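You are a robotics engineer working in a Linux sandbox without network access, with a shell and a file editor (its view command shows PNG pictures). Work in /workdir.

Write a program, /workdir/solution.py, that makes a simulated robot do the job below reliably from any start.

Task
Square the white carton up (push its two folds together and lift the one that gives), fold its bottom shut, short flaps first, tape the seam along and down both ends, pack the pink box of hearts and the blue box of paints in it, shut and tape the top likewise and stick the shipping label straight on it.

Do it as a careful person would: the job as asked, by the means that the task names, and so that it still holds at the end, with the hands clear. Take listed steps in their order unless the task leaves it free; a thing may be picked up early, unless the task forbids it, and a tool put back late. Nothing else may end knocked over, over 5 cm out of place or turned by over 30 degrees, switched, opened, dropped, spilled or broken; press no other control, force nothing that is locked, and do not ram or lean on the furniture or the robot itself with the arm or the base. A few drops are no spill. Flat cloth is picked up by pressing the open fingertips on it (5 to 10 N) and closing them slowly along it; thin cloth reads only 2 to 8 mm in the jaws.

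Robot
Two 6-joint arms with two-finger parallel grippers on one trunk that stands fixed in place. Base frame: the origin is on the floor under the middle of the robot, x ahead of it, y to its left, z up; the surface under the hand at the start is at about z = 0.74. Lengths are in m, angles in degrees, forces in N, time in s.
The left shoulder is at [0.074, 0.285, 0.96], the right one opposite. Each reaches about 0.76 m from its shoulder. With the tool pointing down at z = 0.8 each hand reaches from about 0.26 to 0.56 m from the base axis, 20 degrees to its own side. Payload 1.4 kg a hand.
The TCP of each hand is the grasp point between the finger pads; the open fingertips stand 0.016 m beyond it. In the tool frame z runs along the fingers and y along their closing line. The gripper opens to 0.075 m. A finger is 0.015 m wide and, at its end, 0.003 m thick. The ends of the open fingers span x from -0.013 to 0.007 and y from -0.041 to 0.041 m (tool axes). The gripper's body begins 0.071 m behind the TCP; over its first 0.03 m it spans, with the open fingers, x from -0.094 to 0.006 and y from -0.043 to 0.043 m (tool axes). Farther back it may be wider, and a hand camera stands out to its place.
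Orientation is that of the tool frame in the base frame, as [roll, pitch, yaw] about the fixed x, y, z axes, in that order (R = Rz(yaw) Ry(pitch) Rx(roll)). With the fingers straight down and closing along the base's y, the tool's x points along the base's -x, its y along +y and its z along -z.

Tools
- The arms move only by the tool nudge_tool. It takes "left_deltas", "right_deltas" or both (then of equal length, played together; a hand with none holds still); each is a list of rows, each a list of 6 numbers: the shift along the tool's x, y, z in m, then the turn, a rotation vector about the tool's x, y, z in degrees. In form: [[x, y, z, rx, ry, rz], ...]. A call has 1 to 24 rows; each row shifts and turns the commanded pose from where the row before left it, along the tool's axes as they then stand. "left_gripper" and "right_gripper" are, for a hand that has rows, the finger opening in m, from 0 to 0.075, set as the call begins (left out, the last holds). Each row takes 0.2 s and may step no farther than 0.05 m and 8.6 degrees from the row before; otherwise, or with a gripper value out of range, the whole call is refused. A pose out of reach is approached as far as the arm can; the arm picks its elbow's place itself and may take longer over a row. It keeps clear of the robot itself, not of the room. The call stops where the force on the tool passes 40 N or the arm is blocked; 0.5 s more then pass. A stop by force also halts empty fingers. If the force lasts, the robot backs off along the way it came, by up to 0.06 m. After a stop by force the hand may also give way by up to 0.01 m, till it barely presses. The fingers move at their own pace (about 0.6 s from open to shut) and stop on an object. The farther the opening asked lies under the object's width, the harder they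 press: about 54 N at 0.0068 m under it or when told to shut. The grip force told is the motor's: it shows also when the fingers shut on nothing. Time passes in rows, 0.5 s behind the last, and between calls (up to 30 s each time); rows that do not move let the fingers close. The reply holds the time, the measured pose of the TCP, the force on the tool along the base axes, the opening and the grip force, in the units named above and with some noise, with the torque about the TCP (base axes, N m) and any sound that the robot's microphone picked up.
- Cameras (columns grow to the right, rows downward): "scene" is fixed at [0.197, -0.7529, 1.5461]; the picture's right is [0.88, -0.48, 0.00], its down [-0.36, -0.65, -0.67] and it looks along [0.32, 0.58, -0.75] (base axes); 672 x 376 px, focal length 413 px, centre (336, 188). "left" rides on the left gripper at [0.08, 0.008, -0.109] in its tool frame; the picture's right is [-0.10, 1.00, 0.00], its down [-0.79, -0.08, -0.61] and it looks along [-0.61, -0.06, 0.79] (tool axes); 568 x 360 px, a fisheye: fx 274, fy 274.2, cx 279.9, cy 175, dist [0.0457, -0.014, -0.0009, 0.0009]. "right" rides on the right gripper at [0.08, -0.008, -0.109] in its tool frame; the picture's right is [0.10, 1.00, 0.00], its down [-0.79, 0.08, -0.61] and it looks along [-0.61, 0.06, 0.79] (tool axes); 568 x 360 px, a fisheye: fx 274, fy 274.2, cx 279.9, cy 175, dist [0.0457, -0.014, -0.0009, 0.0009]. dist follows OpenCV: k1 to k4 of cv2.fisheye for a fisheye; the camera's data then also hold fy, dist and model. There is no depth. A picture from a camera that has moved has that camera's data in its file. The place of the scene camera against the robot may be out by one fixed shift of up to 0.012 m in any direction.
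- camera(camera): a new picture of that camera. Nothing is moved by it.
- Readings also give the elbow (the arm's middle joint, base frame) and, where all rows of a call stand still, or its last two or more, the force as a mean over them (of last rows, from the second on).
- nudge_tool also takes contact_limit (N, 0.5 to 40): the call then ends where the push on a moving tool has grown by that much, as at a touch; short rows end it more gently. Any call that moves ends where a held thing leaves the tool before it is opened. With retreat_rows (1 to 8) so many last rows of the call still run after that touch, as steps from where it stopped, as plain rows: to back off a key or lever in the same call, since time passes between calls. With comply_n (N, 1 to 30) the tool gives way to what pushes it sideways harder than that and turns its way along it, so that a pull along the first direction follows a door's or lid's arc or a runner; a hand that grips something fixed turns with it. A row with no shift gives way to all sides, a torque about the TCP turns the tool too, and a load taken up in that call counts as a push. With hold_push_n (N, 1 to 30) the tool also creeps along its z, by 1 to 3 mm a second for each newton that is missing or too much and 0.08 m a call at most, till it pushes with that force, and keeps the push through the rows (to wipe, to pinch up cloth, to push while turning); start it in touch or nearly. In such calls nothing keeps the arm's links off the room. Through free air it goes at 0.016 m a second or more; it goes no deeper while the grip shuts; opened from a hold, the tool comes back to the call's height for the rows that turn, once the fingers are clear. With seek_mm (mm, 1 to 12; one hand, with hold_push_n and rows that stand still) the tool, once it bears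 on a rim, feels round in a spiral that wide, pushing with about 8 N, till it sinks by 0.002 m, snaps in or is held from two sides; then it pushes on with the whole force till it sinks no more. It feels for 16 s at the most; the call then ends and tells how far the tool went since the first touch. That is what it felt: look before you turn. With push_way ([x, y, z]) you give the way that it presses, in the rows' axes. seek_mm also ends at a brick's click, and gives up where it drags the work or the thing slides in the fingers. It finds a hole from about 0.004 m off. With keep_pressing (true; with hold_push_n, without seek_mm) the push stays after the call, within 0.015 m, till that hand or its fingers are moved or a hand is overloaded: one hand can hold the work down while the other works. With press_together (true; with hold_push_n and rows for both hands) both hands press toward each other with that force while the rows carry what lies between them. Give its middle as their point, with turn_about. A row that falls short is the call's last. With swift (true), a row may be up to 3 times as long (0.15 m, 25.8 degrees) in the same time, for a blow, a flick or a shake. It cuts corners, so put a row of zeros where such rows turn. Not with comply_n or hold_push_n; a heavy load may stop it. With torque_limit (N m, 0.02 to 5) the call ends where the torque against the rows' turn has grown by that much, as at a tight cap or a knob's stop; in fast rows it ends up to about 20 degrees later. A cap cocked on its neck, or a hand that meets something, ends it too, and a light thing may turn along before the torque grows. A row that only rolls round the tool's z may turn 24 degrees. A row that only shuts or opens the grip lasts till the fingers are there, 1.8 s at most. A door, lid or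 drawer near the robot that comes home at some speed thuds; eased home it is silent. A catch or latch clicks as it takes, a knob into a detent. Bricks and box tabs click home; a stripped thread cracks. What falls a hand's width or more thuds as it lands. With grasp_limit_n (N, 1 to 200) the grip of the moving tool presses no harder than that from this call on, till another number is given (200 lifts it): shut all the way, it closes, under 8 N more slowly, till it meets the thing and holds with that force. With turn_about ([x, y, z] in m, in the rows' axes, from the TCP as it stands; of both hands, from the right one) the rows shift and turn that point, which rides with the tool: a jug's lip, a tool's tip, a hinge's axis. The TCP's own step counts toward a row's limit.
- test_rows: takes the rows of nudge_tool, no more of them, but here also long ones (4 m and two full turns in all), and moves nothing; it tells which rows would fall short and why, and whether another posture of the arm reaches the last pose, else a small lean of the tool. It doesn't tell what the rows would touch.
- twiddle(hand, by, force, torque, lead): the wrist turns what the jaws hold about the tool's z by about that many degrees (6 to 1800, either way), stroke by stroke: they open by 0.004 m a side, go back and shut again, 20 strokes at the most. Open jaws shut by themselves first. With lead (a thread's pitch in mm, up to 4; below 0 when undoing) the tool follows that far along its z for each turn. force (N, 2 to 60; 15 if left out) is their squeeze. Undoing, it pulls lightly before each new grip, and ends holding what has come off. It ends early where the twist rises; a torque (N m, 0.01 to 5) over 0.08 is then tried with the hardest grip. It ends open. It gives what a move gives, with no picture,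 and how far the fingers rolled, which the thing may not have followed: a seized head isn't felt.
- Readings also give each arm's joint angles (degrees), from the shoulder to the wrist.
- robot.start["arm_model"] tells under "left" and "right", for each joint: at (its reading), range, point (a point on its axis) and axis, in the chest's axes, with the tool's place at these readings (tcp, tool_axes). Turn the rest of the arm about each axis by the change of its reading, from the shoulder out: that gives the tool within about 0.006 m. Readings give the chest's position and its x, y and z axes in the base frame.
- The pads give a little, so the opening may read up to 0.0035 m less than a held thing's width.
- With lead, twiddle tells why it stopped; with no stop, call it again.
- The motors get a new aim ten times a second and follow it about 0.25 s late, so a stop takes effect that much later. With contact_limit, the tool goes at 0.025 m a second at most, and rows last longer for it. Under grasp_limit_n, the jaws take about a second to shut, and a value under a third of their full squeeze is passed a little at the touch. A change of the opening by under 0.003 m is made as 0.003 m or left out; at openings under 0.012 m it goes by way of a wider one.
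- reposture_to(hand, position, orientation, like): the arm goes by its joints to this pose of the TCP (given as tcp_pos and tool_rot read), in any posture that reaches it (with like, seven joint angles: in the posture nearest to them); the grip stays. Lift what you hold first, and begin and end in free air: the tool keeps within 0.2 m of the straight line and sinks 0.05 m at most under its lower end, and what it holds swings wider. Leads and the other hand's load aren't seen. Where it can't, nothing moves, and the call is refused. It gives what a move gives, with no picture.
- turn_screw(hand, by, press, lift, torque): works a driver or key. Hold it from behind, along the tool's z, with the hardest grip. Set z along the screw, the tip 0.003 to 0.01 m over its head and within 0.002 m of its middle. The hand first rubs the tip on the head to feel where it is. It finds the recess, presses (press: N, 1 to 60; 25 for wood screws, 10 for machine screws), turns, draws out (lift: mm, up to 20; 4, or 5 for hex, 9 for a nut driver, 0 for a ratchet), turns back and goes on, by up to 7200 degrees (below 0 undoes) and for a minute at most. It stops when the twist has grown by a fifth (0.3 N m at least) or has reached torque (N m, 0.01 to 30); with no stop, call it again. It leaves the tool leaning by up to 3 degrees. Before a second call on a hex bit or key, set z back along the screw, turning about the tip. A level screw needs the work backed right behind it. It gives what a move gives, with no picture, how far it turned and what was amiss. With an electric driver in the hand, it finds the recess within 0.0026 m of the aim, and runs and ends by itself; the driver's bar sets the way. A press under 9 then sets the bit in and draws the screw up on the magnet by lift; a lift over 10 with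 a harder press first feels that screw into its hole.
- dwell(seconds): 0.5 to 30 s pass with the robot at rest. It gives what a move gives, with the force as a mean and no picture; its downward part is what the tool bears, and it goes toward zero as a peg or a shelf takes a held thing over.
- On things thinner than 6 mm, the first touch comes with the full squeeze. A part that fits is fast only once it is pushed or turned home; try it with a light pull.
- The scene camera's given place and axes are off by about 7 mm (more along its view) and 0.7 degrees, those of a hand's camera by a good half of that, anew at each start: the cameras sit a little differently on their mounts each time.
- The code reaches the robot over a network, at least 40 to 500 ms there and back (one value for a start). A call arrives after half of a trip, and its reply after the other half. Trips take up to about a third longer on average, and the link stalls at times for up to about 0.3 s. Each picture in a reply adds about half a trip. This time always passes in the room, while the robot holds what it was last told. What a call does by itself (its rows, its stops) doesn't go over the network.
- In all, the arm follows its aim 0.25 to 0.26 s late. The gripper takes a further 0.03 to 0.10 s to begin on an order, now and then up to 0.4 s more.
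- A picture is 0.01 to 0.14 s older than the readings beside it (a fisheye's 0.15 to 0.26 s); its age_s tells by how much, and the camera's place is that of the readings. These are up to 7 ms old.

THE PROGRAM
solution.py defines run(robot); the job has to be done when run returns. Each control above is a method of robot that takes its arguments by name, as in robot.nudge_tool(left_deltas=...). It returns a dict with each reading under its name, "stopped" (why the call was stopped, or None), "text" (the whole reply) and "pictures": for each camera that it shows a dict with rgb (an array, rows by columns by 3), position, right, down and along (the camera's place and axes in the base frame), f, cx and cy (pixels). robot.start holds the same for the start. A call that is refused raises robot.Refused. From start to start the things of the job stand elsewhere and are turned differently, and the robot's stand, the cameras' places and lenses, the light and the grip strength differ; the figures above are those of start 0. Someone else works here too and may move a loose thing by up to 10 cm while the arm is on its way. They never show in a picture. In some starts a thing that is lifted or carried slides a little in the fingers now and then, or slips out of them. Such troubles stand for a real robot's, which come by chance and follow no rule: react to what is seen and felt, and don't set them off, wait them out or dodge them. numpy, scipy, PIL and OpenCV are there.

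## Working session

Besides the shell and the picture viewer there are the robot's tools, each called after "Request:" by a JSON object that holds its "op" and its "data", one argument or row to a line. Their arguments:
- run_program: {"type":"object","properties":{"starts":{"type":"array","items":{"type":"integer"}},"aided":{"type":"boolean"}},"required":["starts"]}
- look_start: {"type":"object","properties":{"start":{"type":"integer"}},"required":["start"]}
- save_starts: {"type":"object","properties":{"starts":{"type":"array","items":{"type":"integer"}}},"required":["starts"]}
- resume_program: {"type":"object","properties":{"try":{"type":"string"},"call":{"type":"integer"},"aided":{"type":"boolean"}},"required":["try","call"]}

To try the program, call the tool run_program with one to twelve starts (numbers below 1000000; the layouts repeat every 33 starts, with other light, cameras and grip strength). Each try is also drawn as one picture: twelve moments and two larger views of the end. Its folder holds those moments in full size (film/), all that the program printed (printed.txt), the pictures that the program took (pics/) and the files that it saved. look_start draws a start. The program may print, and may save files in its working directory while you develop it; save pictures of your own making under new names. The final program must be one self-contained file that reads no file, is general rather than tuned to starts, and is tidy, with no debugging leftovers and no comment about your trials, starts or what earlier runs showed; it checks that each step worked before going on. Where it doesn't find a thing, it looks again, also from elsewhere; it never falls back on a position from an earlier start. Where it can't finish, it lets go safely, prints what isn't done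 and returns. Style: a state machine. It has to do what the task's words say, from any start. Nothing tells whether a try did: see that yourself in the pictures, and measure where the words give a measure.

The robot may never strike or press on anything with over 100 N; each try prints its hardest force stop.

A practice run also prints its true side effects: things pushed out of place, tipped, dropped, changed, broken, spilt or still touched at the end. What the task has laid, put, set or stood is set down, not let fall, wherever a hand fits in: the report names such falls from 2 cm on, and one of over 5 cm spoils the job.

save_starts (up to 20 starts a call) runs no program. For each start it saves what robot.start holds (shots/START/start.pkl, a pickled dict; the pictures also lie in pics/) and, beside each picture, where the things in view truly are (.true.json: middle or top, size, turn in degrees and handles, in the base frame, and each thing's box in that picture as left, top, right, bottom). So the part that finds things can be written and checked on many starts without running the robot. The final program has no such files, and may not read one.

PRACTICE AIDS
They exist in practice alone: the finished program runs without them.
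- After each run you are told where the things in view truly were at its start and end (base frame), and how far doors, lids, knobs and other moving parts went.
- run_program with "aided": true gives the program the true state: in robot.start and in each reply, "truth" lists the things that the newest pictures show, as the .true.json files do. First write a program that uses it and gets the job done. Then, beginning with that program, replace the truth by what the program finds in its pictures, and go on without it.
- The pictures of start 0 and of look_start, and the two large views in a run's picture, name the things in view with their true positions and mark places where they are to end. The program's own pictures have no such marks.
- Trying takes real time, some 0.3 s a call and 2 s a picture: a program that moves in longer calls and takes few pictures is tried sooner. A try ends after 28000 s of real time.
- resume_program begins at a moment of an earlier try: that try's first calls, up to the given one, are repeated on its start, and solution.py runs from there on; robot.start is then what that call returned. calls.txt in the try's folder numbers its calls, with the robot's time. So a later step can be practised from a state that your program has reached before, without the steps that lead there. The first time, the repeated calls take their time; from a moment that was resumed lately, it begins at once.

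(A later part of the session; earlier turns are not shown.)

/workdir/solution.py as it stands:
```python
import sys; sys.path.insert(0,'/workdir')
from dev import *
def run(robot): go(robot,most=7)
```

```bash
cd /workdir && cat src/b_arms.py; cat t74.py; cat rs; cat dev.py | head -80
```

```text
# ---------------------------------------------------------------- arms

STIFFNESS = np.radians([80, 80, 80, 10, 10, 10])  # N m a degree
FLEX = vec(0.04, 0.04, 0.04, 0.6, 0.6, 0.6)  # degrees a N m that the motors' readings miss
FRICTION = vec(0.3, 0.7, 1.0, 0.9, 0.55, 0.58)  # degrees
TRIM_LIMIT = vec(3, 4.5, 4, 14, 12, 12)
LEAST_COMMAND, MOST_COMMAND = LOWER + vec(1, 1, 16, 1, 1, 1), UPPER - 1
MOST_LEAD = 0.078  # a command much farther ahead of the tool counts as a blocked arm
ASTRAY = 0.05
FORCE_STEP = 1.5  # how much a push may grow in a row
HAND_WEIGHT, HAND_CENTRE = 9.5, vec(-0.04, 0, -0.11)
ARM_GUARD = 0.01
ELBOW_ROOM = 0.035
PAPER = vec(0.96, 1, 1)  # the colour of the palest things in a balanced picture
SIGHT = vec(-0.37, 0, 0.93)  # the middle of a hand camera's free view, in the tool frame


class Slipped(Mishap):
    """What a hand carried has left it, above a known point."""

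    def __init__(self, name, point):
        super().__init__(f'the {name} slipped out of the hand')
        self.name, self.point = name, point


@dataclass
class Aim:
    """The tool point `at` is to be at p, with the tool turned R, pushing with `force`.

    Along the direction `soft` the place is left to what the tool touches.
    """
    p: np.ndarray
    R: np.ndarray
    at: np.ndarray = field(default_factory=TIP.copy)
    force: np.ndarray = field(default_factory=ZERO.copy)
    soft: np.ndarray = None

    @property
    def tcp(self):
        return self.p - self.R @ self.at

    def by(self, shift):
        return replace(self, p=self.p + shift)

    def back(self, distance):
        return self.by(-distance * self.R[:, 2])

    def pushing(self, force, soft=None):
        return replace(self, force=force, soft=soft)


@dataclass
class Load:
    """What a hand carries, in the tool frame."""
    name: str
    weight: float
    centre: np.ndarray
    spheres: np.ndarray


class Arm:
    """One arm: where it truly is, and which commands bring its soft joints to an aim."""

    def __init__(self, name, start):
        self.name, self.side = name, SIDES[name]
        self.offset, self.trim, self.sense, self.at_limit = np.zeros((4, 6))
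        self.base = ZERO, np.eye(3)
        self.friction = FRICTION.copy()
        self.load = self.aim = self.way_back = None
        self.adrift = False
        self.read(start)
        self.command, self.aim = self.reading, self.here()
        picture, (p, R) = start['pictures'][name], self.reading
        self.given_mount = R.T @ (picture['position'] - p), R.T @ camera_axes(picture)
        self.mount = self.given_mount

    def read(self, reply):
        turned = Rotation.from_euler('xyz', reply[self.name + '_tool_rot'], degrees=True)
        self.reading = np.array(reply[self.name + '_tcp_pos']), turned.as_matrix()
        self.gap, self.squeeze = reply[self.name + '_finger_gap'], reply[self.name + '_gripper_force']
        self.locate()

    def locate(self):
        self.q = self.true_angles(inverse(self.side, *self.reading)[0])
        self.p, self.R = self.pose(self.q)

    def pose(self, q):
        p, R = forward(self.side, q)
        return self.base[0] + p @ self.base[1].T, self.base[1] @ R

    def solve(self, aim):
        return inverse(self.side, (aim.tcp - self.base[0]) @ self.base[1], self.base[1].T @ aim.R)

    def true_angles(self, read):
        q = read + self.offset
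        return q - FLEX * (self.hand_torque(q) + self.work_torque(q, self.aim))

    def torque(self, q, at, force):
        p, R = forward(self.side, q)
        return force @ jacobian(self.side, q, p + R @ at)[:3]

    def hand_torque(self, q):
        return self.torque(q, HAND_CENTRE, HAND_WEIGHT * Z)

    def work_torque(self, q, aim):
        carrying = self.torque(q, self.load.centre, self.load.weight * Z) if self.load else 0
        return carrying + (self.torque(q, aim.at, aim.force) if aim else 0)

    def point(self, at=TIP):
        return self.p + self.R @ at

    def faces(self, point):
        return unit((point - self.point(self.mount[0])) @ self.R) @ SIGHT > cos(48)

    def leaning(self, p, lean, bearing=0):
        """Fingers down at p, their closing line across a bearing, leant away from the shoulder for reach."""
        return turn(np.cross(unit((p - shoulder(self.side)) * LEVEL), Z), lean) @ tool(bearing, 0)

    def eased(self, aim, margin=6):
        """The aim leant away from the shoulder just as far as the arm's reach needs."""
        axis = np.cross(unit((aim.p - shoulder(self.side)) * LEVEL), Z)
        return max((replace(aim, R=turn(axis, lean) @ aim.R) for lean in range(0, 45, 2)),
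                   key=lambda each: min(self.margin(each), margin))

    def here(self, at=TIP):
        return Aim(self.point(at), self.R, at)

    def posture(self, q):
        return Aim(*self.pose(q), ZERO)

    def angles(self, aim):
        """The posture for an aim. Where the joints' range ends, the place is kept rather than the turn.

        A loaded arm keeps its elbow more bent, as it follows badly when nearly stretched.
        """
        low, high = LOWER + self.offset + vec(2, 2, 31 if self.load else 17, 2, 2, 2), UPPER + self.offset - 2
        q = self.solve(aim)[0]
        if ((low < q) & (q < high)).all():
            return q
        q, weights = np.clip(q, low, high), vec(20, 20, 20, 1, 1, 1)
        for _ in range(5):
            p, R = self.pose(q)
            missing = np.r_[aim.p - p - R @ aim.at, np.radians(R @ turn_between(R, aim.R))]
            slopes = np.vstack([weights[:, None] * jacobian(self.side, q, p + R @ aim.at), 0.1 * np.eye(6)])
            q = q + np.degrees(lsq_linear(slopes, np.r_[weights * missing, np.zeros(6)],
                                          np.radians([low - q, high - q]), method='bvls').x)
        return q

    def margin(self, *aims):
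        """How many degrees the joints stay inside their range at these aims."""
        least = []
        for aim in aims:
            q, margin = self.solve(aim)
            least.append(min(margin + 4, (q - self.offset - LOWER).min(), (UPPER + self.offset - q).min()))
        return min(least)

    def hand(self, gap=None):
        hand = hand_spheres(self.gap if gap is None else gap)
        return np.vstack([hand, self.load.spheres]) if self.load else hand

    def spheres(self, q=None, gap=None):
        return placed(arm_spheres(self.side, self.q if q is None else q, self.hand(gap)), *self.base)

    def as_read(self, q=None, gap=None):
        """The arm's spheres where the robot itself takes them to be, as it keeps the arms apart."""
        return arm_spheres(self.side, (self.q if q is None else q) - self.offset, self.hand(gap))

    def yielded(self, aim, lead=0.0):
        if aim.soft is None:
            return aim
        ahead = (self.point(aim.at) - aim.p) @ aim.soft + lead * np.sign(aim.force @ aim.soft)
        return aim.by(aim.soft * np.clip(ahead, -0.02, 0.02))

    def between(self, a, b, share, by_joints):
        if by_joints:
            p, R = self.pose(self.angles(a) * (1 - share) + self.angles(b) * share)
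            p = p + R @ b.at
        else:
            p, R = (a.tcp + a.R @ b.at) * (1 - share) + b.p * share, a.R @ turn(turn_between(a.R, b.R), share)
        return Aim(p, R, b.at, a.force * (1 - share) + b.force * share)

    def motor_angles(self, q, aim, allowance=0.0):
        """The command under which the arm bears its load and an aim's push at the true angles q."""
        work = self.work_torque(q, aim)
        lead = work / STIFFNESS + allowance
        lead *= MOST_LEAD / max(norm(forward(self.side, q + lead)[0] - forward(self.side, q)[0]), MOST_LEAD)
        q = q - self.offset + FLEX * (work + self.hand_torque(q)) + lead
        return np.clip(q, LEAST_COMMAND, MOST_COMMAND)

    def only_sags(self, rows, stop):
        """A loaded arm that has played all its rows is called blocked when its lag shows too little force."""
        return (self.load and f'row {rows} ({self.name} hand): the arm was blocked' in (stop or '')
                and norm(self.command[0] - self.reading[0]) < MOST_LEAD + 0.01)

    def commands(self, aims):
        """Joint commands for a way, with an allowance for sag and for friction."""
        resting, self.sense = self.q, np.zeros(6)
        commands = [inverse(self.side, *self.command)[0]]
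        for aim in aims:
            q = self.angles(aim)
            if norm(turn_between(self.pose(q)[1], aim.R)) > 16:
                raise Setback(f'the {self.name} hand cannot reach {aim.p.round(2)}')
            moves = np.abs(q - resting) > 0.12
            self.sense, resting = np.where(moves, np.sign(q - resting), self.sense), np.where(moves, q, resting)
            commands.append(self.motor_angles(q, aim, self.trim + self.friction * self.sense))
        self.at_limit = (commands[-1] == LEAST_COMMAND) | (commands[-1] == MOST_COMMAND)
        return commands


def stride(a, b, step, angle):
    """How many rows it takes from pose a to pose b."""
    return max(1, int(np.ceil(max(norm(b[0] - a[0]) / step, norm(turn_between(a[1], b[1])) / angle))))


class Rig:
    """Both arms and the cameras."""

    def __init__(self, robot):
        self.robot = robot
        self.arms = {name: Arm(name, robot.start) for name in SIDES}
        self.left, self.right = self.arms.values()
        self.scene_pose, self.gains = None, {}
        self.obstacles = {'table': Block(vec(0.7, 0, TABLE - 0.1), vec(1.2, 3, 0.2))}
        self.heard, self.lapsed = '', {}
        self.random = np.random.default_rng(0)

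    def other(self, arm):
        return self.left if arm is self.right else self.right

    def call(self, control, **arguments):
        try:
            reply = getattr(self.robot, control)(**arguments)
        except self.robot.Refused as refusal:
            raise Setback(f'{control} was refused: {refusal}')
        for arm in self.arms.values():
            arm.read(reply)
        self.heard += ''.join(line for line in reply['text'].splitlines() if line.startswith('heard'))
        return reply

    def send(self, poses, jaws, **options):
        """Plays commanded poses as rows; tells why they were stopped, if they were."""
        while any(poses.values()):
            arguments = {name + '_gripper': float(np.clip(gap, 0, OPEN)) for name, gap in jaws.items()}
            if self.lapsed:
                poses, arguments['swift'] = self.regained(poses), True
            for name, way in poses.items():
                arm = self.arms[name]
                way = [self.lapsed.pop(name, arm.command)] + way[:24]
                arguments[name + '_deltas'] = [[*map(float, R.T @ (p2 - p)), *map(float, turn_between(R, R2))]
                                               for (p, R), (p2, R2) in zip(way, way[1:])]
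            reply = self.call('nudge_tool', **arguments, **options)
            for name, way in poses.items():
                self.arms[name].command = way[:24][-1]
            if any(self.arms[name].only_sags(len(way[:24]), reply['stopped']) for name, way in poses.items()):
                self.lapsed = {name: arm.reading for name, arm in self.arms.items()}
            elif reply['stopped'] or 'hand out of reach' in reply['text']:
                for arm in map(self.arms.get, SIDES if reply['stopped'] else poses):
                    arm.command, arm.adrift = arm.reading, not reply['stopped']
                return reply['stopped'] or 'a hand fell short of its way'
            poses = {name: way[24:] for name, way in poses.items()}
        return None

    def regained(self, poses):
        """The poses after some that give both hands their lapsed commands back; at once, where a load would sink."""
        count, regained = len(next(iter(poses.values()))), {}
        for name, arm in self.arms.items():
            now, meant = (inverse(arm.side, *pose)[0] for pose in (self.lapsed.get(name, arm.command), arm.command))
            way = np.linspace(meant if arm.load else now, meant, 6)[1:]
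            regained[name] = list(zip(*forward(arm.side, way))) + poses.get(name, [arm.command] * count)
        return regained

    def way_points(self, legs, step, angle, by_joints):
        """Aims at even steps along the legs, equally many for each hand."""
        points = {name: [] for name in legs}
        last = {name: self.arms[name].yielded(self.arms[name].aim) for name in legs}
        for k in range(max(map(len, legs.values()))):
            goal = {name: self.arms[name].yielded(way[min(k, len(way) - 1)], 0.002) for name, way in legs.items()}
            count = max(max(stride((last[name].tcp, last[name].R), (aim.tcp, aim.R), step, angle),
                            int((norm(aim.force) - norm(last[name].force)) / FORCE_STEP)) for name, aim in goal.items())
            for name, aim in goal.items():
                points[name] += [self.arms[name].between(last[name], aim, (i + 1) / count, by_joints)
                                 for i in range(count)]
            last = goal
        return points

    def poses(self, points, still):
        commands = {name: self.arms[name].commands(aims) for name, aims in points.items()}
        poses = {name: [] for name in points}
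        for k in range(len(next(iter(points.values())))):
            count = max(stride(forward(SIDES[name], way[k]), forward(SIDES[name], way[k + 1]), 0.044, 7.8)
                        for name, way in commands.items())
            count = max(count, *(int(np.abs(way[k + 1] - way[k]).max() / 10) + 1 for way in commands.values()))
            for name, way in commands.items():
                poses[name] += zip(*forward(SIDES[name], np.linspace(way[k], way[k + 1], count + 1)[1:]))
        return {name: way + way[-1:] * still for name, way in poses.items()}

    def move(self, left=None, right=None, times=1, gain=0.7, step=0.03, angle=6, still=2, free=False,
             by_joints=False, jaws=None, retries=2):
        """Takes each hand through its aims, then trims its commands by `gain` of what is missing.

        A free move starts untrimmed. `times` repeats the last aim.
        """
        legs = {name: way if isinstance(way, list) else [way] for name, way in zip(SIDES, (left, right)) if way}
        arms = [self.arms[name] for name in legs]
        for _ in range(times):
            points = self.way_points(legs, step, angle, by_joints)
            before = {arm.name: arm.q for arm in arms}
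            for arm in arms:
                arm.trim = arm.trim * (not free)
            poses = self.poses(points, still)
            for arm in arms:
                legs[arm.name] = legs[arm.name][-1:]
                arm.aim = legs[arm.name][0]
            stopped = self.send(poses, jaws or {})
            if stopped:
                return self.after_stop(stopped, retries, gain=gain, step=step, jaws=jaws)
            if free and any(norm(arm.point(arm.aim.at) - arm.aim.p) > ASTRAY for arm in arms):
                return self.after_straying(arms, retries, by_joints=by_joints, jaws=jaws)
< truncated lines 321-351 >
... self.anchor(arm)
        if retries <= 0:
            raise Setback('a hand does not get to its aim')
        self.move(**goals, **options, free=True, retries=retries - 2)

    def grip(self, limit=200, **gaps):
        stopped = self.send({name: [self.arms[name].command] for name in gaps}, gaps, grasp_limit_n=limit)
        if stopped:
            self.after_stop(stopped, 0)

    def draw_back(self):
        """Draws both hands back from whatever they may touch; empty jaws let go first."""
        for arm in self.arms.values():
            arm.aim, arm.trim = arm.here(), np.zeros(6)
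            if arm.adrift:
                self.anchor(arm)
        self.move(self.left.aim, self.right.aim, free=True, still=4,
                  jaws={name: arm.gap + 0.024 for name, arm in self.arms.items()
                        if not arm.load and (arm.gap < 0.012 or arm.squeeze > 2)})
        for arm in self.arms.values():
            if not arm.load and self.room(arm.spheres()) < 0:
                self.step_clear(arm, [arm.aim.back(back) for back in (0.03, 0.06)])
        for arm in 3 * list(self.arms.values()):
            if self.clearance(arm, arm.q) < ELBOW_ROOM:
                self.step_clear(arm, [arm.here().back(back).by(vec(*shift, up)) for back, up, *shift in
                                      product((0, 0.03), (0.01, 0.04), (-0.015, 0, 0.015), (-0.015, 0, 0.015))])

    def step_clear(self, arm, aims):
        """Takes a hand to that one of some near aims which leaves it the most room, as far as it gets."""
        aims = [aim for aim in aims if arm.margin(aim) > 2]
        if aims:
            room = self.clearance(arm, np.array([arm.angles(aim) for aim in aims]))
            with suppress(Setback):
                self.move(**{arm.name: aims[np.argmax(room)]}, free=True)
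            if arm.adrift:
                self.anchor(arm)

    def anchor(self, arm):
        """Makes the commanded pose known again after a row fell short."""
        p, R = arm.reading
        self.call('reposture_to', hand=arm.name, position=p.tolist(),
                  orientation=Rotation.from_matrix(R).as_euler('xyz', degrees=True).tolist())
        arm.command, arm.adrift, arm.aim = (p, R), False, arm.here()
        self.lapsed.pop(arm.name, None)

    def room(self, spheres, ignore=()):
        """How far an arm's spheres, from the forearm on, are from the robot's body and from the obstacles."""
        lower = spheres[..., 6:, :]
        blocks = ROBOT_BODY + [block for name, block in self.obstacles.items() if name not in ignore]
        return np.min([(block.distance(lower[..., :3]) - lower[..., 3]).min(-1) for block in blocks], 0)

    def clearance(self, arm, q, ignore=(), other_q=None):
        apart = sphere_gap(arm.as_read(q), self.other(arm).as_read(other_q)) - ARM_GUARD
        return np.minimum(apart, self.room(arm.spheres(q), ignore))

    def route(self, arm, goal, ignore):
        """Postures that lead round the obstacles to the goal, and how far the way cuts into them."""
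        def judge(vias):
            ends = np.broadcast_to([arm.q, goal], (len(vias), 2, 6))
            corners = np.concatenate([ends[:, :1], vias, ends[:, 1:]], 1)
            way = np.linspace(corners[:, :-1], corners[:, 1:], 8, endpoint=False, axis=2).reshape(len(vias), -1, 6)
            gaps, tcp = self.clearance(arm, way, ignore), forward(arm.side, way)[0]
            wanted = np.minimum(ELBOW_ROOM, (at_ends + 0.25 * norm(tcp[:, :, None] - end_points)).min(-1) - 0.004)
            lack = np.maximum(wanted - gaps, 0).max(1)
            length = np.abs(np.diff(corners, axis=1)).max(2).sum(1) / 400 + norm(np.diff(tcp, axis=1)).sum(1) / 2
            return lack, 100 * lack + length + bool(arm.load) * tcp[..., 2].mean(1)

        at_ends = self.clearance(arm, np.array([arm.q, goal]), ignore)
        end_points = forward(arm.side, np.array([arm.q, goal]))[0]
        best, spread = np.linspace(arm.q, goal, 4)[1:3], np.full((2, 6), 22.0)
        lack = judge(best[None])[0][0]
        if lack == 0:
            return [], 0
        for _ in range(16 if arm.load else 8):
            noise = self.random.normal(size=(60, 2, 6)) + self.random.normal(size=(60, 1, 6))
            vias = np.clip(best + 0.7 * spread * noise, LOWER + vec(90, 45, 35, 10, 15, 10), UPPER - 10)
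            vias[0] = best
            lacks, costs = judge(vias)
            elite = np.argsort(costs)[:8]
            best, lack, spread = vias[elite[0]], lacks[elite[0]], 0.5 * spread + 0.5 * vias[elite].std(0)
        return [arm.posture(q) for q in best], lack

    def travel(self, left=None, right=None, jaws=None, ignore=()):
        """Takes the hands through free air, round the known things and each other."""
        goals = {name: aim for name, aim in zip(SIDES, (left, right)) if aim}
        options = dict(free=True, by_joints=True, step=0.045, angle=8, still=3)
        for name in goals:
            if self.arms[name].adrift:
                self.anchor(self.arms[name])
        ends = {name: self.arms[name].angles(aim) for name, aim in goals.items()}
        if len(goals) == 2:
            ways = [np.linspace(arm.q, ends[name], 16) for name, arm in self.arms.items()]
            gaps = np.minimum(self.clearance(self.left, ways[0], ignore, ways[1]),
                              self.clearance(self.right, ways[1], ignore, ways[0]))
            if gaps.min() >= min(ELBOW_ROOM, gaps[0], gaps[-1]) - 0.002:
                return self.move(**goals, jaws=jaws, **options)

        def blocked(name):
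            arm = self.arms[name]
            return -sphere_gap(arm.as_read(ends[name]), self.other(arm).as_read())

        for name in sorted(goals, key=blocked):
            arm = self.arms[name]
            vias, lack = self.route(arm, ends[name], ignore)
            if lack > ELBOW_ROOM:
                raise Setback(f'the {name} hand has no free way')
            self.move(**{name: vias + [goals[name]]}, jaws={name: jaws[name]} if name in (jaws or {}) else None,
                      **options)

    def vantage(self, arm, point, views, way=None):
        """A free posture from which a hand's camera sees a point: along a way, or from another side than the views."""
        q = self.random.uniform(LOWER + vec(75, 50, 30, 12, 20, 12), UPPER - vec(100, 40, 35, 12, 20, 12), (40000, 6))
        p, R = arm.pose(q)
        sight = point - p - R @ arm.mount[0]
        ray = unit(sight)
        cost = (6 * norm(np.einsum('ni,nij->nj', ray, R) - SIGHT) + 8 * np.abs(norm(sight) - 0.34)
                + 2 * (np.abs(ray[:, 2] + 0.72) if way is None else 2 * norm(ray - way))
                + np.abs(q - arm.q).max(1) / 200)
        for view in views:
            cost += 0.8 * np.exp(-4 * norm(ray - unit(point - view.position)) ** 2)
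        best = np.argsort(cost)[:300]
        room = self.clearance(arm, q[best])
        return arm.posture(q[best[np.argmin(cost[best] + 100 * np.maximum(0.05 - room, 0))]])

    def look(self, camera):
        picture = self.robot.camera(camera=camera)['pictures'][camera]
        view = View(camera, picture, np.vstack([arm.spheres() for arm in self.arms.values()]))
        view.balance(self.gains.get(camera, 1))
        if camera in self.arms:
            arm = self.arms[camera]
            R = view.axes @ arm.given_mount[1].T
            view.read = inverse(arm.side, view.position - R @ arm.given_mount[0], R)[0]
        self.place(view)
        return view

    def balance(self, views):
        """Learns each camera's colour cast from the palest parts of its pictures, and takes it out."""
        for camera in {view.camera for view in views}:
            own = [view for view in views if view.camera == camera]
            gains = PAPER / np.median([view.palest() for view in own], 0)
            self.gains[camera] = self.gains.get(camera, 1) * gains
            for view in own:
                view.balance(gains)

    def place(self, view):
        """Gives a view its calibrated pose."""
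        if view.camera in self.arms:
            arm = self.arms[view.camera]
            view.q = arm.true_angles(view.read)
            p, R = arm.pose(view.q)
            view.position, view.axes = p + R @ arm.mount[0], R @ arm.mount[1]
        elif self.scene_pose:
            view.position, view.axes = self.scene_pose
from dev import *
job,st,T=load('124_start134',592);L=job.labelling;sc=job.scene;a=job.left
print(sc.carton.state,sc.front,sc.places['label'],{k:(b.__dict__) for k,b in job.rig.obstacles.items() if k in('carton',)})
for cost,pinch,hold in sorted(L.plans(),key=lambda p:p[0])[:5]:
    o=[]
    for aim in (pinch.back(0.045),pinch,pinch.by(0.05*Z)):
        sp=a.spheres(a.angles(aim),0.03);d=job.rig.obstacles['carton'].distance(sp[:,:3])-sp[:,3];k=d.argmin();o.append((round(d[k]*1e3),int(k),sp[k].round(3).tolist()))
    print(round(cost,2),hold,pinch.R[:,2],round(a.margin(pinch)),o)
carton=sc.carton
for place in product((0.36,0.40,0.44,0.48),(-0.11,-0.15,-0.19,-0.23),(-76,-88,-100,-112)):
    sc.note_carton(replace(carton,state=np.r_[place,carton.state[3:]]))
    best=min(L.plans(),key=lambda p:p[0]);sp=a.spheres(np.array([a.angles(x) for x in (best[1],best[1].back(0.045))]),0.03)
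    print(place,round(best[0],1),best[2],round((job.rig.obstacles['carton'].distance(sp[...,:3])-sp[...,3]).min()*1e3),round(sc.room(posed(outline(vec(0.21,0.15)),vec(*place)),['carton']).min()*1e3))
#!/bin/bash
# ./rs run call [extra go() arguments]
cat > solution.py <<F
import sys; sys.path.insert(0,'/workdir')
from ${M:-dev} import *
def run(robot): go(robot,${1:+resume=('$1',$2),}$3)
F
"dev harness: logs, pickles the job at each state, resumes"
import prog,pickle,sys,os,traceback
from prog import *
np.set_printoptions(precision=3,suppress=True,linewidth=200)
S=dict(n=0,truth={},job=None,fresh={},t=0)
def log(*a):
    with open('log.txt','a') as f: print(*a,file=f)
def brief(T):
    o=[]
    for n,t in T.items():
        if 'now' in t and n.startswith('white'):
            w=n.split()
            if len(w)>4 and abs(t['now'])<1.5: continue
            if len(w)==4 and w[2]!='back': continue
            o.append(w[2][0].upper()+(w[3][0] if len(w)>4 else 'W')+'=%.0f'%t['now'])
    s=' '.join(sorted(o,key=lambda a:(a[1],a[0])))
    if 'white carton' in T: t=T['white carton'];s+=" |%d %d %d"%tuple(round(x*1e3) for x in t['centre'])+f" y{t['yaw']:.0f} t{t['tilt']}"
    if 'label' in S.get('state','') and 'shipping label' in T: t=T['shipping label'];s=s[s.find('|'):]+" L%d %d %d"%tuple(round(x*1e3) for x in t['centre'])+f" y{t['yaw']:.0f} t{t['tilt']} z{t['foot_top_z']}"
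    return s
def push(a):
    "force at the aim point, from the joints' deflection"
    rd=inverse(a.side,*a.reading)[0];tau=STIFFNESS*(inverse(a.side,*a.command)[0]-rd-a.friction*a.sense)-a.work_torque(a.q,None)
    Jp=jacobian(a.side,a.q,a.point(a.aim.at))[:3];w=1/np.array([0.4,1.0,1.2,0.15,0.1,0.1])
    return np.linalg.lstsq(Jp.T*w[:,None],tau*w,rcond=None)[0]
def where():
    fr=[f for f in traceback.extract_stack() if f.filename.endswith(('prog.py','solution.py')) and f.name not in('call','send','move','travel','grip','look','work','enter','run','after_stop','<lambda>','<listcomp>')]
    return '/'.join(f.name for f in fr[-2:])+':%d'%fr[-1].lineno if fr else ''
class Robot:
    def __init__(s,r): s.r=r;s.start=r.start;s.Refused=r.Refused;s.see(r.start)
    def see(s,reply):
        if 'truth' in reply:
            S['fresh']={t['name']:t for t in reply['truth']};S['truth'].update(S['fresh'])
    def __getattr__(s,name):
        def f(**k):
            try: reply=getattr(s.r,name)(**k)
            except s.r.Refused as e: log('REFUSED',e);raise
            S['n']+=1;s.see(reply);S['t']=reply.get('time_s',S['t']);S['hands']=[h for h in SIDES if h+'_deltas' in k]
            if name=='camera': log(f"#{S['n']} pic {k['camera']} {where()}")
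            return reply
        return f
_call=Rig.call;_send=Rig.send
def call(rig,control,**k):
    reply=_call(rig,control,**k);S['reply']=reply
    S.setdefault('odd',[]).extend(l[:150] for l in reply['text'].split('\n') if not l.startswith(('left_','right_','time_s','chest','left joints','right joints','stops so')))
    return reply
def dropping(rig,poses,jaws,**k):
    "practice: lets the gun go in the n-th free carrying move"
    a=rig.right
    if S.get('drop') is not None and 'right' in poses and a.load and a.load.name=='gun' and any(f.name in('travel','cut') for f in traceback.extract_stack()) and len(poses['right'])>9:
        S['drop']-=len(poses['right'])-3
        if S['drop']<0:
            n=len(poses['right'])-3+S['drop']+1;S['drop']=None
            _send(rig,{h:w[:n] for h,w in poses.items()},jaws,**k);_send(rig,{'right':[a.command]*2},{'right':0.04});_send(rig,{'right':[a.command]*3},{'right':0});log('   DROPPED at',a.p)
            return 'stopped in row 1 (right hand): the held thing left the tool'
    return _send(rig,poses,jaws,**k)
def send(rig,poses,jaws,**k):
    r=dropping(rig,poses,jaws,**k);o=[]
    for h in poses:
        a=rig.arms[h];A=a.aim;c=poses[h][-1];d=norm(c[0]-a.reading[0])
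        lag=f" L{d*1e3:.0f}/{np.abs(inverse(a.side,*c)[0]-inverse(a.side,*a.reading)[0]).max():.0f}" if d>0.04 else ''
        if norm(a.point(A.at)-A.p)>0.02 and not A.force.any(): lag+=f" q{inverse(a.side,*a.reading)[0].round().astype(int).tolist()} c{inverse(a.side,*c)[0].round().astype(int).tolist()} T{np.round(S['reply'][h+'_contact_force']).astype(int).tolist()}"
        o.append(f"{h[0]} e{((a.point(A.at)-A.p)*1000).round().astype(int).tolist()} {norm(turn_between(A.R,a.R)):.0f}d F{push(a).round().astype(int).tolist()} R{norm(np.array(S['reply'][h+'_contact_force'])):.0f} g{a.gap*1e3:.0f}{lag}".replace(', ',' '))
    for h in poses:
        a=rig.arms[h];k={'gun':'red tape gun','pink box':'pink box of hearts','blue box':'blue box of paints'}.get(a.load and a.load.name)
        if k in S['fresh']:
            t=S['fresh'][k];f=lambda p:((np.array(p)-a.p)@a.R*1e3).round().astype(int).tolist()
            o.append(('H%s'%f(t['centre'])+('%s'%f(t['handles'][0]) if t.get('handles') else '')).replace(', ',' '))
    odd=S.pop('odd',[])
    A=list(rig.arms.values());cm=[arm_spheres(a.side,inverse(a.side,*(poses[a.name][-1] if a.name in poses else a.command))[0],hand_spheres(a.gap)) for a in A];ms=[arm_spheres(a.side,inverse(a.side,*a.reading)[0],hand_spheres(a.gap)) for a in A]
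    G=[sphere_gap(a,b)*1e3 for a,b in((ms[0],ms[1]),(ms[0],cm[1]),(cm[0],ms[1]),(cm[0],cm[1]))]
    if min(G)<35: o.append('G%.0f/%.0f/%.0f/%.0f'%tuple(G))
    log(f"#{S['n']} {S['t']:.0f}s {where()}",' '.join(o),brief(S['fresh']),*(['>>',odd] if odd else []))
    for k,cams in S.get('snap',{}).items():
        if k in where() and 'look' not in where() and not any(f.name=='travel' for f in traceback.extract_stack()):
            for cam in cams: rig.look(cam)
    return r
Rig.call=call;Rig.send=send
_look=Rig.look
def look(rig,camera):
    v=_look(rig,camera);v.n=S['n'];v.truth=dict(S['fresh'])
```

```bash
cd /workdir && time python3 t74.py | tail -70; grep -l "peel_label" runs/124_*/log.txt | while read f; do echo $f $(grep -c "peel_label" $f); done; grep -n "def shift" -A45 src/i_opening.py | head -90
```

```text
[  0.403  -0.152 -88.179  90.344  90.076  89.575  86.666  90.211] 0.3400000000000002 [ 0.603 -0.006 29.648] {'carton': {'middle': array([ 0.403, -0.152,  0.794]), 'size': array([0.208, 0.147, 0.107]), 'bearing': np.float64(-88.17880385476765)}}
8.99 (25, -20, -90) [ 0.958  0.152 -0.243] 6 [(-17, 26, [0.434, -0.048, 0.813, 0.015]), (-16, 31, [0.459, -0.133, 0.856, 0.024]), (-7, 26, [0.477, -0.042, 0.852, 0.015])]
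inf (25, -40, 90) [ 0.746 -0.315 -0.587] 56 [(22, 66, [0.487, -0.017, 0.861, 0.013]), (13, 70, [0.475, -0.04, 0.88, 0.021]), (44, 23, [0.478, -0.012, 0.895, 0.015])]
inf (25, -40, -90) [ 0.921 -0.215 -0.324] 4 [(22, 37, [0.467, -0.011, 0.828, 0.013]), (12, 31, [0.434, -0.083, 0.883, 0.024]), (21, 26, [0.473, -0.013, 0.861, 0.015])]
inf (25, -30, 90) [ 0.731 -0.159 -0.663] 39 [(17, 66, [0.491, -0.031, 0.866, 0.013]), (7, 23, [0.481, -0.025, 0.852, 0.015]), (44, 23, [0.481, -0.025, 0.902, 0.015])]
inf (25, -30, -90) [ 0.955 -0.032 -0.296] 5 [(5, 37, [0.466, -0.028, 0.824, 0.013]), (-1, 31, [0.444, -0.109, 0.87, 0.024]), (6, 26, [0.474, -0.027, 0.858, 0.015])]
(0.36, -0.11, -76) 5.4 (25, -10, 90) 13 109
(0.36, -0.11, -88) 11.3 (25, -30, -90) -29 96
(0.36, -0.11, -100) 14.2 (25, -20, -90) -43 88
(0.36, -0.11, -112) inf (25, -40, 90) 13 87
(0.36, -0.15, -76) 4.2 (25, -10, 90) 9 70
(0.36, -0.15, -88) 6.0 (25, -30, -90) 2 57
(0.36, -0.15, -100) 7.0 (25, -20, -90) -7 52
(0.36, -0.15, -112) inf (25, -40, 90) 8 66
(0.36, -0.19, -76) 3.7 (25, -10, 90) 8 32
(0.36, -0.19, -88) 5.9 (25, -30, -90) 3 18
(0.36, -0.19, -100) 7.2 (25, -20, -90) -7 28
(0.36, -0.19, -112) inf (25, -40, 90) 10 44
(0.36, -0.23, -76) 3.7 (25, -10, 90) 15 -5
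(0.36, -0.23, -88) 4.4 (25, -10, 90) 4 -6
(0.36, -0.23, -100) 8.2 (25, -20, -90) -9 6
(0.36, -0.23, -112) inf (25, -40, 90) 41 23
(0.4, -0.11, -76) 8.1 (25, -10, 90) -4 87
(0.4, -0.11, -88) 13.6 (25, -30, -90) -36 67
(0.4, -0.11, -100) inf (25, -40, 90) -1 56
(0.4, -0.11, -112) inf (25, -40, 90) 2 52
(0.4, -0.15, -76) 5.5 (25, -40, -90) 11 60
(0.4, -0.15, -88) 7.2 (25, -30, -90) -1 55
(0.4, -0.15, -100) inf (25, -40, 90) 8 43
(0.4, -0.15, -112) inf (25, -40, 90) 12 37
(0.4, -0.19, -76) 5.4 (25, -20, 90) 12 22
(0.4, -0.19, -88) 8.9 (25, -20, -90) -16 15
(0.4, -0.19, -100) inf (25, -40, 90) 15 4
(0.4, -0.19, -112) inf (25, -40, 90) 11 10
(0.4, -0.23, -76) 5.0 (25, -20, 90) 19 -9
(0.4, -0.23, -88) 8.9 (25, -20, -90) -16 -13
(0.4, -0.23, -100) inf (25, -40, 90) 32 -28
(0.4, -0.23, -112) inf (25, -40, 90) 26 -11
(0.44, -0.11, -76) 13.7 (25, -30, -90) -41 48
(0.44, -0.11, -88) 15.9 (25, -20, -90) -49 31
(0.44, -0.11, -100) inf (25, -40, 90) -22 22
(0.44, -0.11, -112) inf (25, -40, 90) -10 18
(0.44, -0.15, -76) 8.0 (25, -30, -90) -8 51
(0.44, -0.15, -88) 9.1 (25, -20, -90) -17 51
(0.44, -0.15, -100) inf (25, -40, 90) 8 41
(0.44, -0.15, -112) inf (25, -40, 90) 7 37
(0.44, -0.19, -76) 6.6 (25, -30, -90) -1 11
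(0.44, -0.19, -88) 8.9 (25, -20, -90) -16 14
(0.44, -0.19, -100) inf (25, -40, 90) 12 12
(0.44, -0.19, -112) inf (25, -40, 90) 11 4
(0.44, -0.23, -76) 6.0 (25, -20, 90) 17 -13
(0.44, -0.23, -88) 9.7 (25, -20, -90) -16 -12
(0.44, -0.23, -100) inf (25, -40, 90) 25 -18
(0.44, -0.23, -112) inf (25, -40, 90) 13 -29
(0.48, -0.11, -76) 14.6 (25, -30, -90) -42 11
(0.48, -0.11, -88) inf (25, -40, 90) -24 -4
(0.48, -0.11, -100) inf (25, -40, 90) -27 -13
(0.48, -0.11, -112) inf (25, -40, 90) -21 -17
(0.48, -0.15, -76) 8.2 (25, -30, -90) -7 31
(0.48, -0.15, -88) inf (25, -40, 90) -8 16
(0.48, -0.15, -100) inf (25, -40, 90) 3 7
(0.48, -0.15, -112) inf (25, -40, 90) 5 3
(0.48, -0.19, -76) 8.9 (25, -20, -90) -16 4
(0.48, -0.19, -88) inf (25, -40, 90) 10 13
(0.48, -0.19, -100) inf (25, -40, 90) 9 20
(0.48, -0.19, -112) inf (25, -40, 90) 7 18
(0.48, -0.23, -76) 8.7 (25, -10, 90) -9 -20
(0.48, -0.23, -88) inf (25, -40, 90) 25 -15
(0.48, -0.23, -100) inf (25, -40, 90) 18 -13
(0.48, -0.23, -112) inf (25, -40, 90) 5 -16
runs/124_start132/log.txt 12
runs/124_start134/log.txt 13
runs/124_start136/log.txt 12
runs/124_start137/log.txt 12
runs/124_start138/log.txt 12
runs/124_start143/log.txt 12
runs/124_start149/log.txt 12
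runs/124_start152/log.txt 12
runs/124_start154/log.txt 12
runs/124_start155/log.txt 13
runs/124_start158/log.txt 12
runs/124_start159/log.txt 12
253:    def shift(self, carton, place):
254-        lying = carton.stance == 'lying'
255-        grasp = carton.at(0, 0, -HALF_WIDTH if lying else -0.03)
256-        try:
257-            return self.tumble(carton, grasp, np.full((2, 3), LYING_CLAMP if lying else (65, 15, 95)),
258-                               replace(carton, state=np.r_[place, carton.state[3:]]), grasp[2], 0.014)
259-        except OutOfReach:
260-            if not lying:
261-                self.push(carton, place)
262-            raise
263-
264-    def pushes(self, carton, place):
265-        """Costs of pushes, each with its point on a wall, its way, and the carton as it is to be expected after it."""
266-        halves = HALF_LENGTH * carton.u, HALF_WIDTH * carton.v
267-        for (out, along), side, share, length in product((halves, halves[::-1]), (1, -1), np.linspace(-0.8, 0.8, 7),
268-                                                         (0.02, 0.04, 0.06, 0.09)):
269-            contact, way = at_height(carton.rim + side * out + share * along, TABLE + 0.06), -side * length * unit(out)
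270-            after = carton.pushed(contact, way)
271-            off, points = after.state[:3] - place, posed(outline(2 * vec(HALF_LENGTH, HALF_WIDTH)), after.state)
272-            cramped = max(0.015 - self.scene.room(points, ['carton']).min(), self.scene.front - points[:, 0].min(), 0)
273-            yield 60 * norm(off[:2]) + abs(off[2]) / 4 + 200 * (cramped + max(off[0] - 0.04, 0)), contact, way, after
274-
275-    def plan_push(self, carton, place):
276-        plans = [(np.inf,)]
277-        for least, contact, way, after in sorted(self.pushes(carton, place), key=lambda each: each[0])[:90]:
278-            if least > plans[-1][0]:
279-                break
280-            for arm, swing, tilt, roll in product(self.rig.arms.values(), range(-70, 71, 35), (35, 50, 65), (90, -90)):
281-                aim = Aim(contact, tool(azimuth(way) + swing, tilt, roll))
282-                cost = (least + abs(swing) / 90 + self.scene.aim_cost(arm, [aim.by(-0.022 * unit(way))], 0, ())
283-                        + self.scene.aim_cost(arm, [aim.by(way)], 0, ['carton']))
284-                if cost < plans[-1][0]:
285-                    plans.append((cost, arm, aim, way, after))
286-        return cheapest(plans, 'the carton cannot be pushed')
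287-
288-    def push(self, carton, place):
289-        """Pushes a carton that the hands cannot clamp nearer to a place, with shut fingertips low on a wall."""
290-        rig, (arm, aim, way, after) = self.rig, self.plan_push(carton, place)
291-        rig.travel(**{rig.other(arm).name: aside(rig.other(arm).name)})
292-        rig.travel(**{arm.name: aim.by(-0.035 * unit(way))}, jaws={arm.name: 0})
293-        rig.move(**{arm.name: aim.by(-0.012 * unit(way))})
294-        self.scene.carton_to_be = after
295-        rig.move(**{arm.name: aim.by(way)}, step=0.01)
296-        rig.move(**{arm.name: aim.by(way - 0.04 * unit(way))}, free=True)
297-        self.scene.note_carton(after)
real	0m10.193s
user	0m10.227s
sys	0m0.064s
```

```bash
cd /workdir && sed -n 80,140p dev.py; ls runs | tail -50 | tr '\n' ' '; ls runs/124_start134 | head -30; grep -n "peel_label" runs/124_start134/log.txt | head -20
```

```text
    v=_look(rig,camera);v.n=S['n'];v.truth=dict(S['fresh'])
    c=copy(v);c.rgb=cv2.imencode('.png',v.rgb)[1];c.free=cv2.imencode('.png',v.free)[1]
    with open('views.pkl','ab') as f: pickle.dump(c,f)
    return v
Rig.look=look
def views(run):
    out=[]
    with open(f'/workdir/runs/{run}/views.pkl','rb') as f:
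        while True:
            try: v=pickle.load(f)
            except EOFError: return out
            v.rgb=cv2.imdecode(v.rgb,-1);v.free=cv2.imdecode(v.free,-1);out.append(v)
def save(job,state):
    r=job.rig.robot;job.rig.robot=None
    pickle.dump((job,state,S['truth']),open(f"job_{S['n']}.pkl",'wb'));job.rig.robot=r
def load(run,n=None):
    import glob
    if n is None: n=max(int(f.split('_')[-1][:-4]) for f in glob.glob(f'/workdir/runs/{run}/job_*.pkl'))
    return pickle.load(open(f'/workdir/runs/{run}/job_{n}.pkl','rb'))
class Halt(BaseException): pass
def halt(): raise Halt
def go(robot,resume=None,stop=None,state=None,then=None,cls=None,most=9,snap={},drop=None):
    S['snap']=snap;S['drop']=drop and int(np.random.default_rng(int(abs(robot.start['right_tcp_pos'][1]*1e4+robot.start['left_tcp_pos'][0]*1e4))).integers(*drop))
    cls=cls or Job;r=Robot(robot)
    if resume:
        job,st,T=load(*resume);job.__class__=cls;job.rig.robot=r;S['n']=resume[1];S['truth']={**T,**S['truth']};state=state or st
    else: job=cls(r)
    pass
    S['job']=job;_enter=cls.enter
    def enter(self,st):
        S['state']=st;save(self,st);msg=f"== #{S['n']} {S['t']:.0f}s {st}";log(msg)
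        if st==stop: raise Halt
        try: return _enter(self,st)
        except TROUBLES as e: log('!! SETBACK',type(e).__name__,e,[(f.name,f.lineno) for f in traceback.extract_tb(e.__traceback__)[2:]]);S['bad']=S.get('bad',0)+1;(S['bad']>most) and (save(self,None),halt());raise
    cls.enter=enter
    try: job.work(state or 'survey');save(job,None)
    except Halt: pass
    except Exception: log(traceback.format_exc());print(traceback.format_exc()[-120:]);save(job,None);return
    if then: then(job);save(job,None)
_fit=prog.fit
def fit(shape,guess,spread,views,colour,*a,**k):
    f=_fit(shape,guess,spread,views,colour,*a,**k)
    if S['job']: log(f"   fit {colour} {''.join(v.camera[0] for v in views)[:6]} s{f.support:.2f}",(f.state*np.r_[1e3,1e3,np.ones(len(f.state)-2)]).round(0).astype(int).tolist(),'+-',(f.doubt*np.r_[1e3,1e3,np.ones(len(f.state)-2)]).round(1).tolist()[:4])
    return f
prog.fit=fit

_planned=Taping.planned.__func__
def planned(cls,scene):
    t=_planned(cls,scene);log(f"   leeway {t.leeway():.2f} slant {t.slant:.0f} pitch {t.pitch:.0f} hold",(t.hold.p-scene.carton.rim).round(3),t.hold.R[:,2].round(2));return t
Taping.planned=classmethod(planned)
def upgrade(job):
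    job.rig.__dict__.setdefault('gains',{});job.rig.__dict__.setdefault('lapsed',{});job.visits=Counter();job.failures=Counter()
    if isinstance(job.scene.__dict__.setdefault('fallen_gun',None),tuple): job.scene.fallen_gun=None;job.scene.forget('gun')
    for a in job.rig.arms.values(): a.__dict__.setdefault('squeeze',0)
    for c in (job.boxes,job.gun): c.arm.__dict__.setdefault('way_back',getattr(c,'taken',None))
_load=load
def load(*a):
    r=_load(*a);upgrade(r[0]);return r
111_start95 111_start96 111_start97 111_start98 112_start88 113_start88 114_start88 115_start88 116_start100 116_start101 116_start102 116_start103 116_start104 116_start105 116_start106 116_start119 116_start120 116_start121 116_start127 116_start99 117_start104 118_start121 119_start121 120_start104 121_start121 122_start107 122_start108 122_start109 122_start110 122_start111 122_start124 122_start125 122_start126 122_start128 122_start129 122_start130 122_start131 123_start104 124_start132 124_start134 124_start136 124_start137 124_start138 124_start143 124_start149 124_start152 124_start154 124_start155 124_start158 124_start159 calls.txt
film
film.png
job_0.pkl
job_122.pkl
job_140.pkl
job_160.pkl
job_177.pkl
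job_199.pkl
job_216.pkl
job_233.pkl
job_244.pkl
job_265.pkl
job_283.pkl
job_30.pkl
job_336.pkl
job_345.pkl
job_362.pkl
job_384.pkl
job_405.pkl
job_427.pkl
job_431.pkl
job_448.pkl
job_470.pkl
job_48.pkl
job_488.pkl
job_499.pkl
job_518.pkl
job_571.pkl
job_577.pkl
672:== #577 1103s peel_label
688:== #592 1132s peel_label
689:#593 1139s peel_label/peel:2784 r e[-2 0 -2] 0d F[0 0 0] R3 g0 |478 -144 792 y-87 t90 L607 -2 815 y-60 t0 z[0.814, 0.816]
702:#603 1158s peel_label/peel:2787 l e[-3 -7 2] 1d F[2 0 0] R5 g30 |513 -170 792 y-95 t90 L607 -2 815 y-60 t0 z[0.814, 0.816]
703:#604 1160s peel_label/peel:2787 l e[-2 -6 2] 1d F[2 1 -1] R3 g30 |513 -170 792 y-95 t90 L607 -2 815 y-60 t0 z[0.814, 0.816]
704:#605 1161s peel_label/peel:2788 l e[1 -3 9] 2d F[2 1 -1] R6 g30 |537 -172 792 y-102 t90 L607 -2 815 y-60 t0 z[0.814, 0.816]
705:#606 1162s peel_label/peel:2788 l e[1 -3 8] 2d F[2 1 -2] R5 g30 |537 -172 792 y-102 t90 L607 -2 815 y-60 t0 z[0.814, 0.816]
706:#607 1163s peel_label/peel:2789 l e[0 -4 8] 2d F[3 1 -2] R5 g0 |536 -172 792 y-102 t90 L608 -2 822 y-60 t6 z[0.815, 0.829]
707:#608 1165s peel_label/peel:2793 l e[2 1 0] 1d F[1 1 -2] R3 g0 |536 -172 792 y-102 t90 L606 2 822 y-59 t7 z[0.815, 0.829]
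708:#609 1166s peel_label/peel:2793 l e[1 11 -12] 2d F[1 0 -1] R4 g0 |536 -172 792 y-102 t90 L600 12 823 y-58 t9 z[0.815, 0.832]
709:#610 1168s peel_label/peel:2793 l e[2 11 -17] 4d F[0 0 0] R3 g0 q[44 52 101 -37 143 113] c[44 51 102 -37 144 112] T[2 -1 -2] |536 -172 792 y-102 t90 L590 8 834 y-58 t23 z[0.815, 0.853]
710:#611 1170s peel_label/peel:2793 l e[4 12 -18] 4d F[0 0 0] R3 g0 q[45 46 102 -31 144 113] c[46 44 103 -31 145 113] T[2 -1 -2] |536 -172 792 y-102 t90 L582 3 871 y-58 t26 z[0.849, 0.892]
711:#612 pic left peel_label/on_feeder:2808
```

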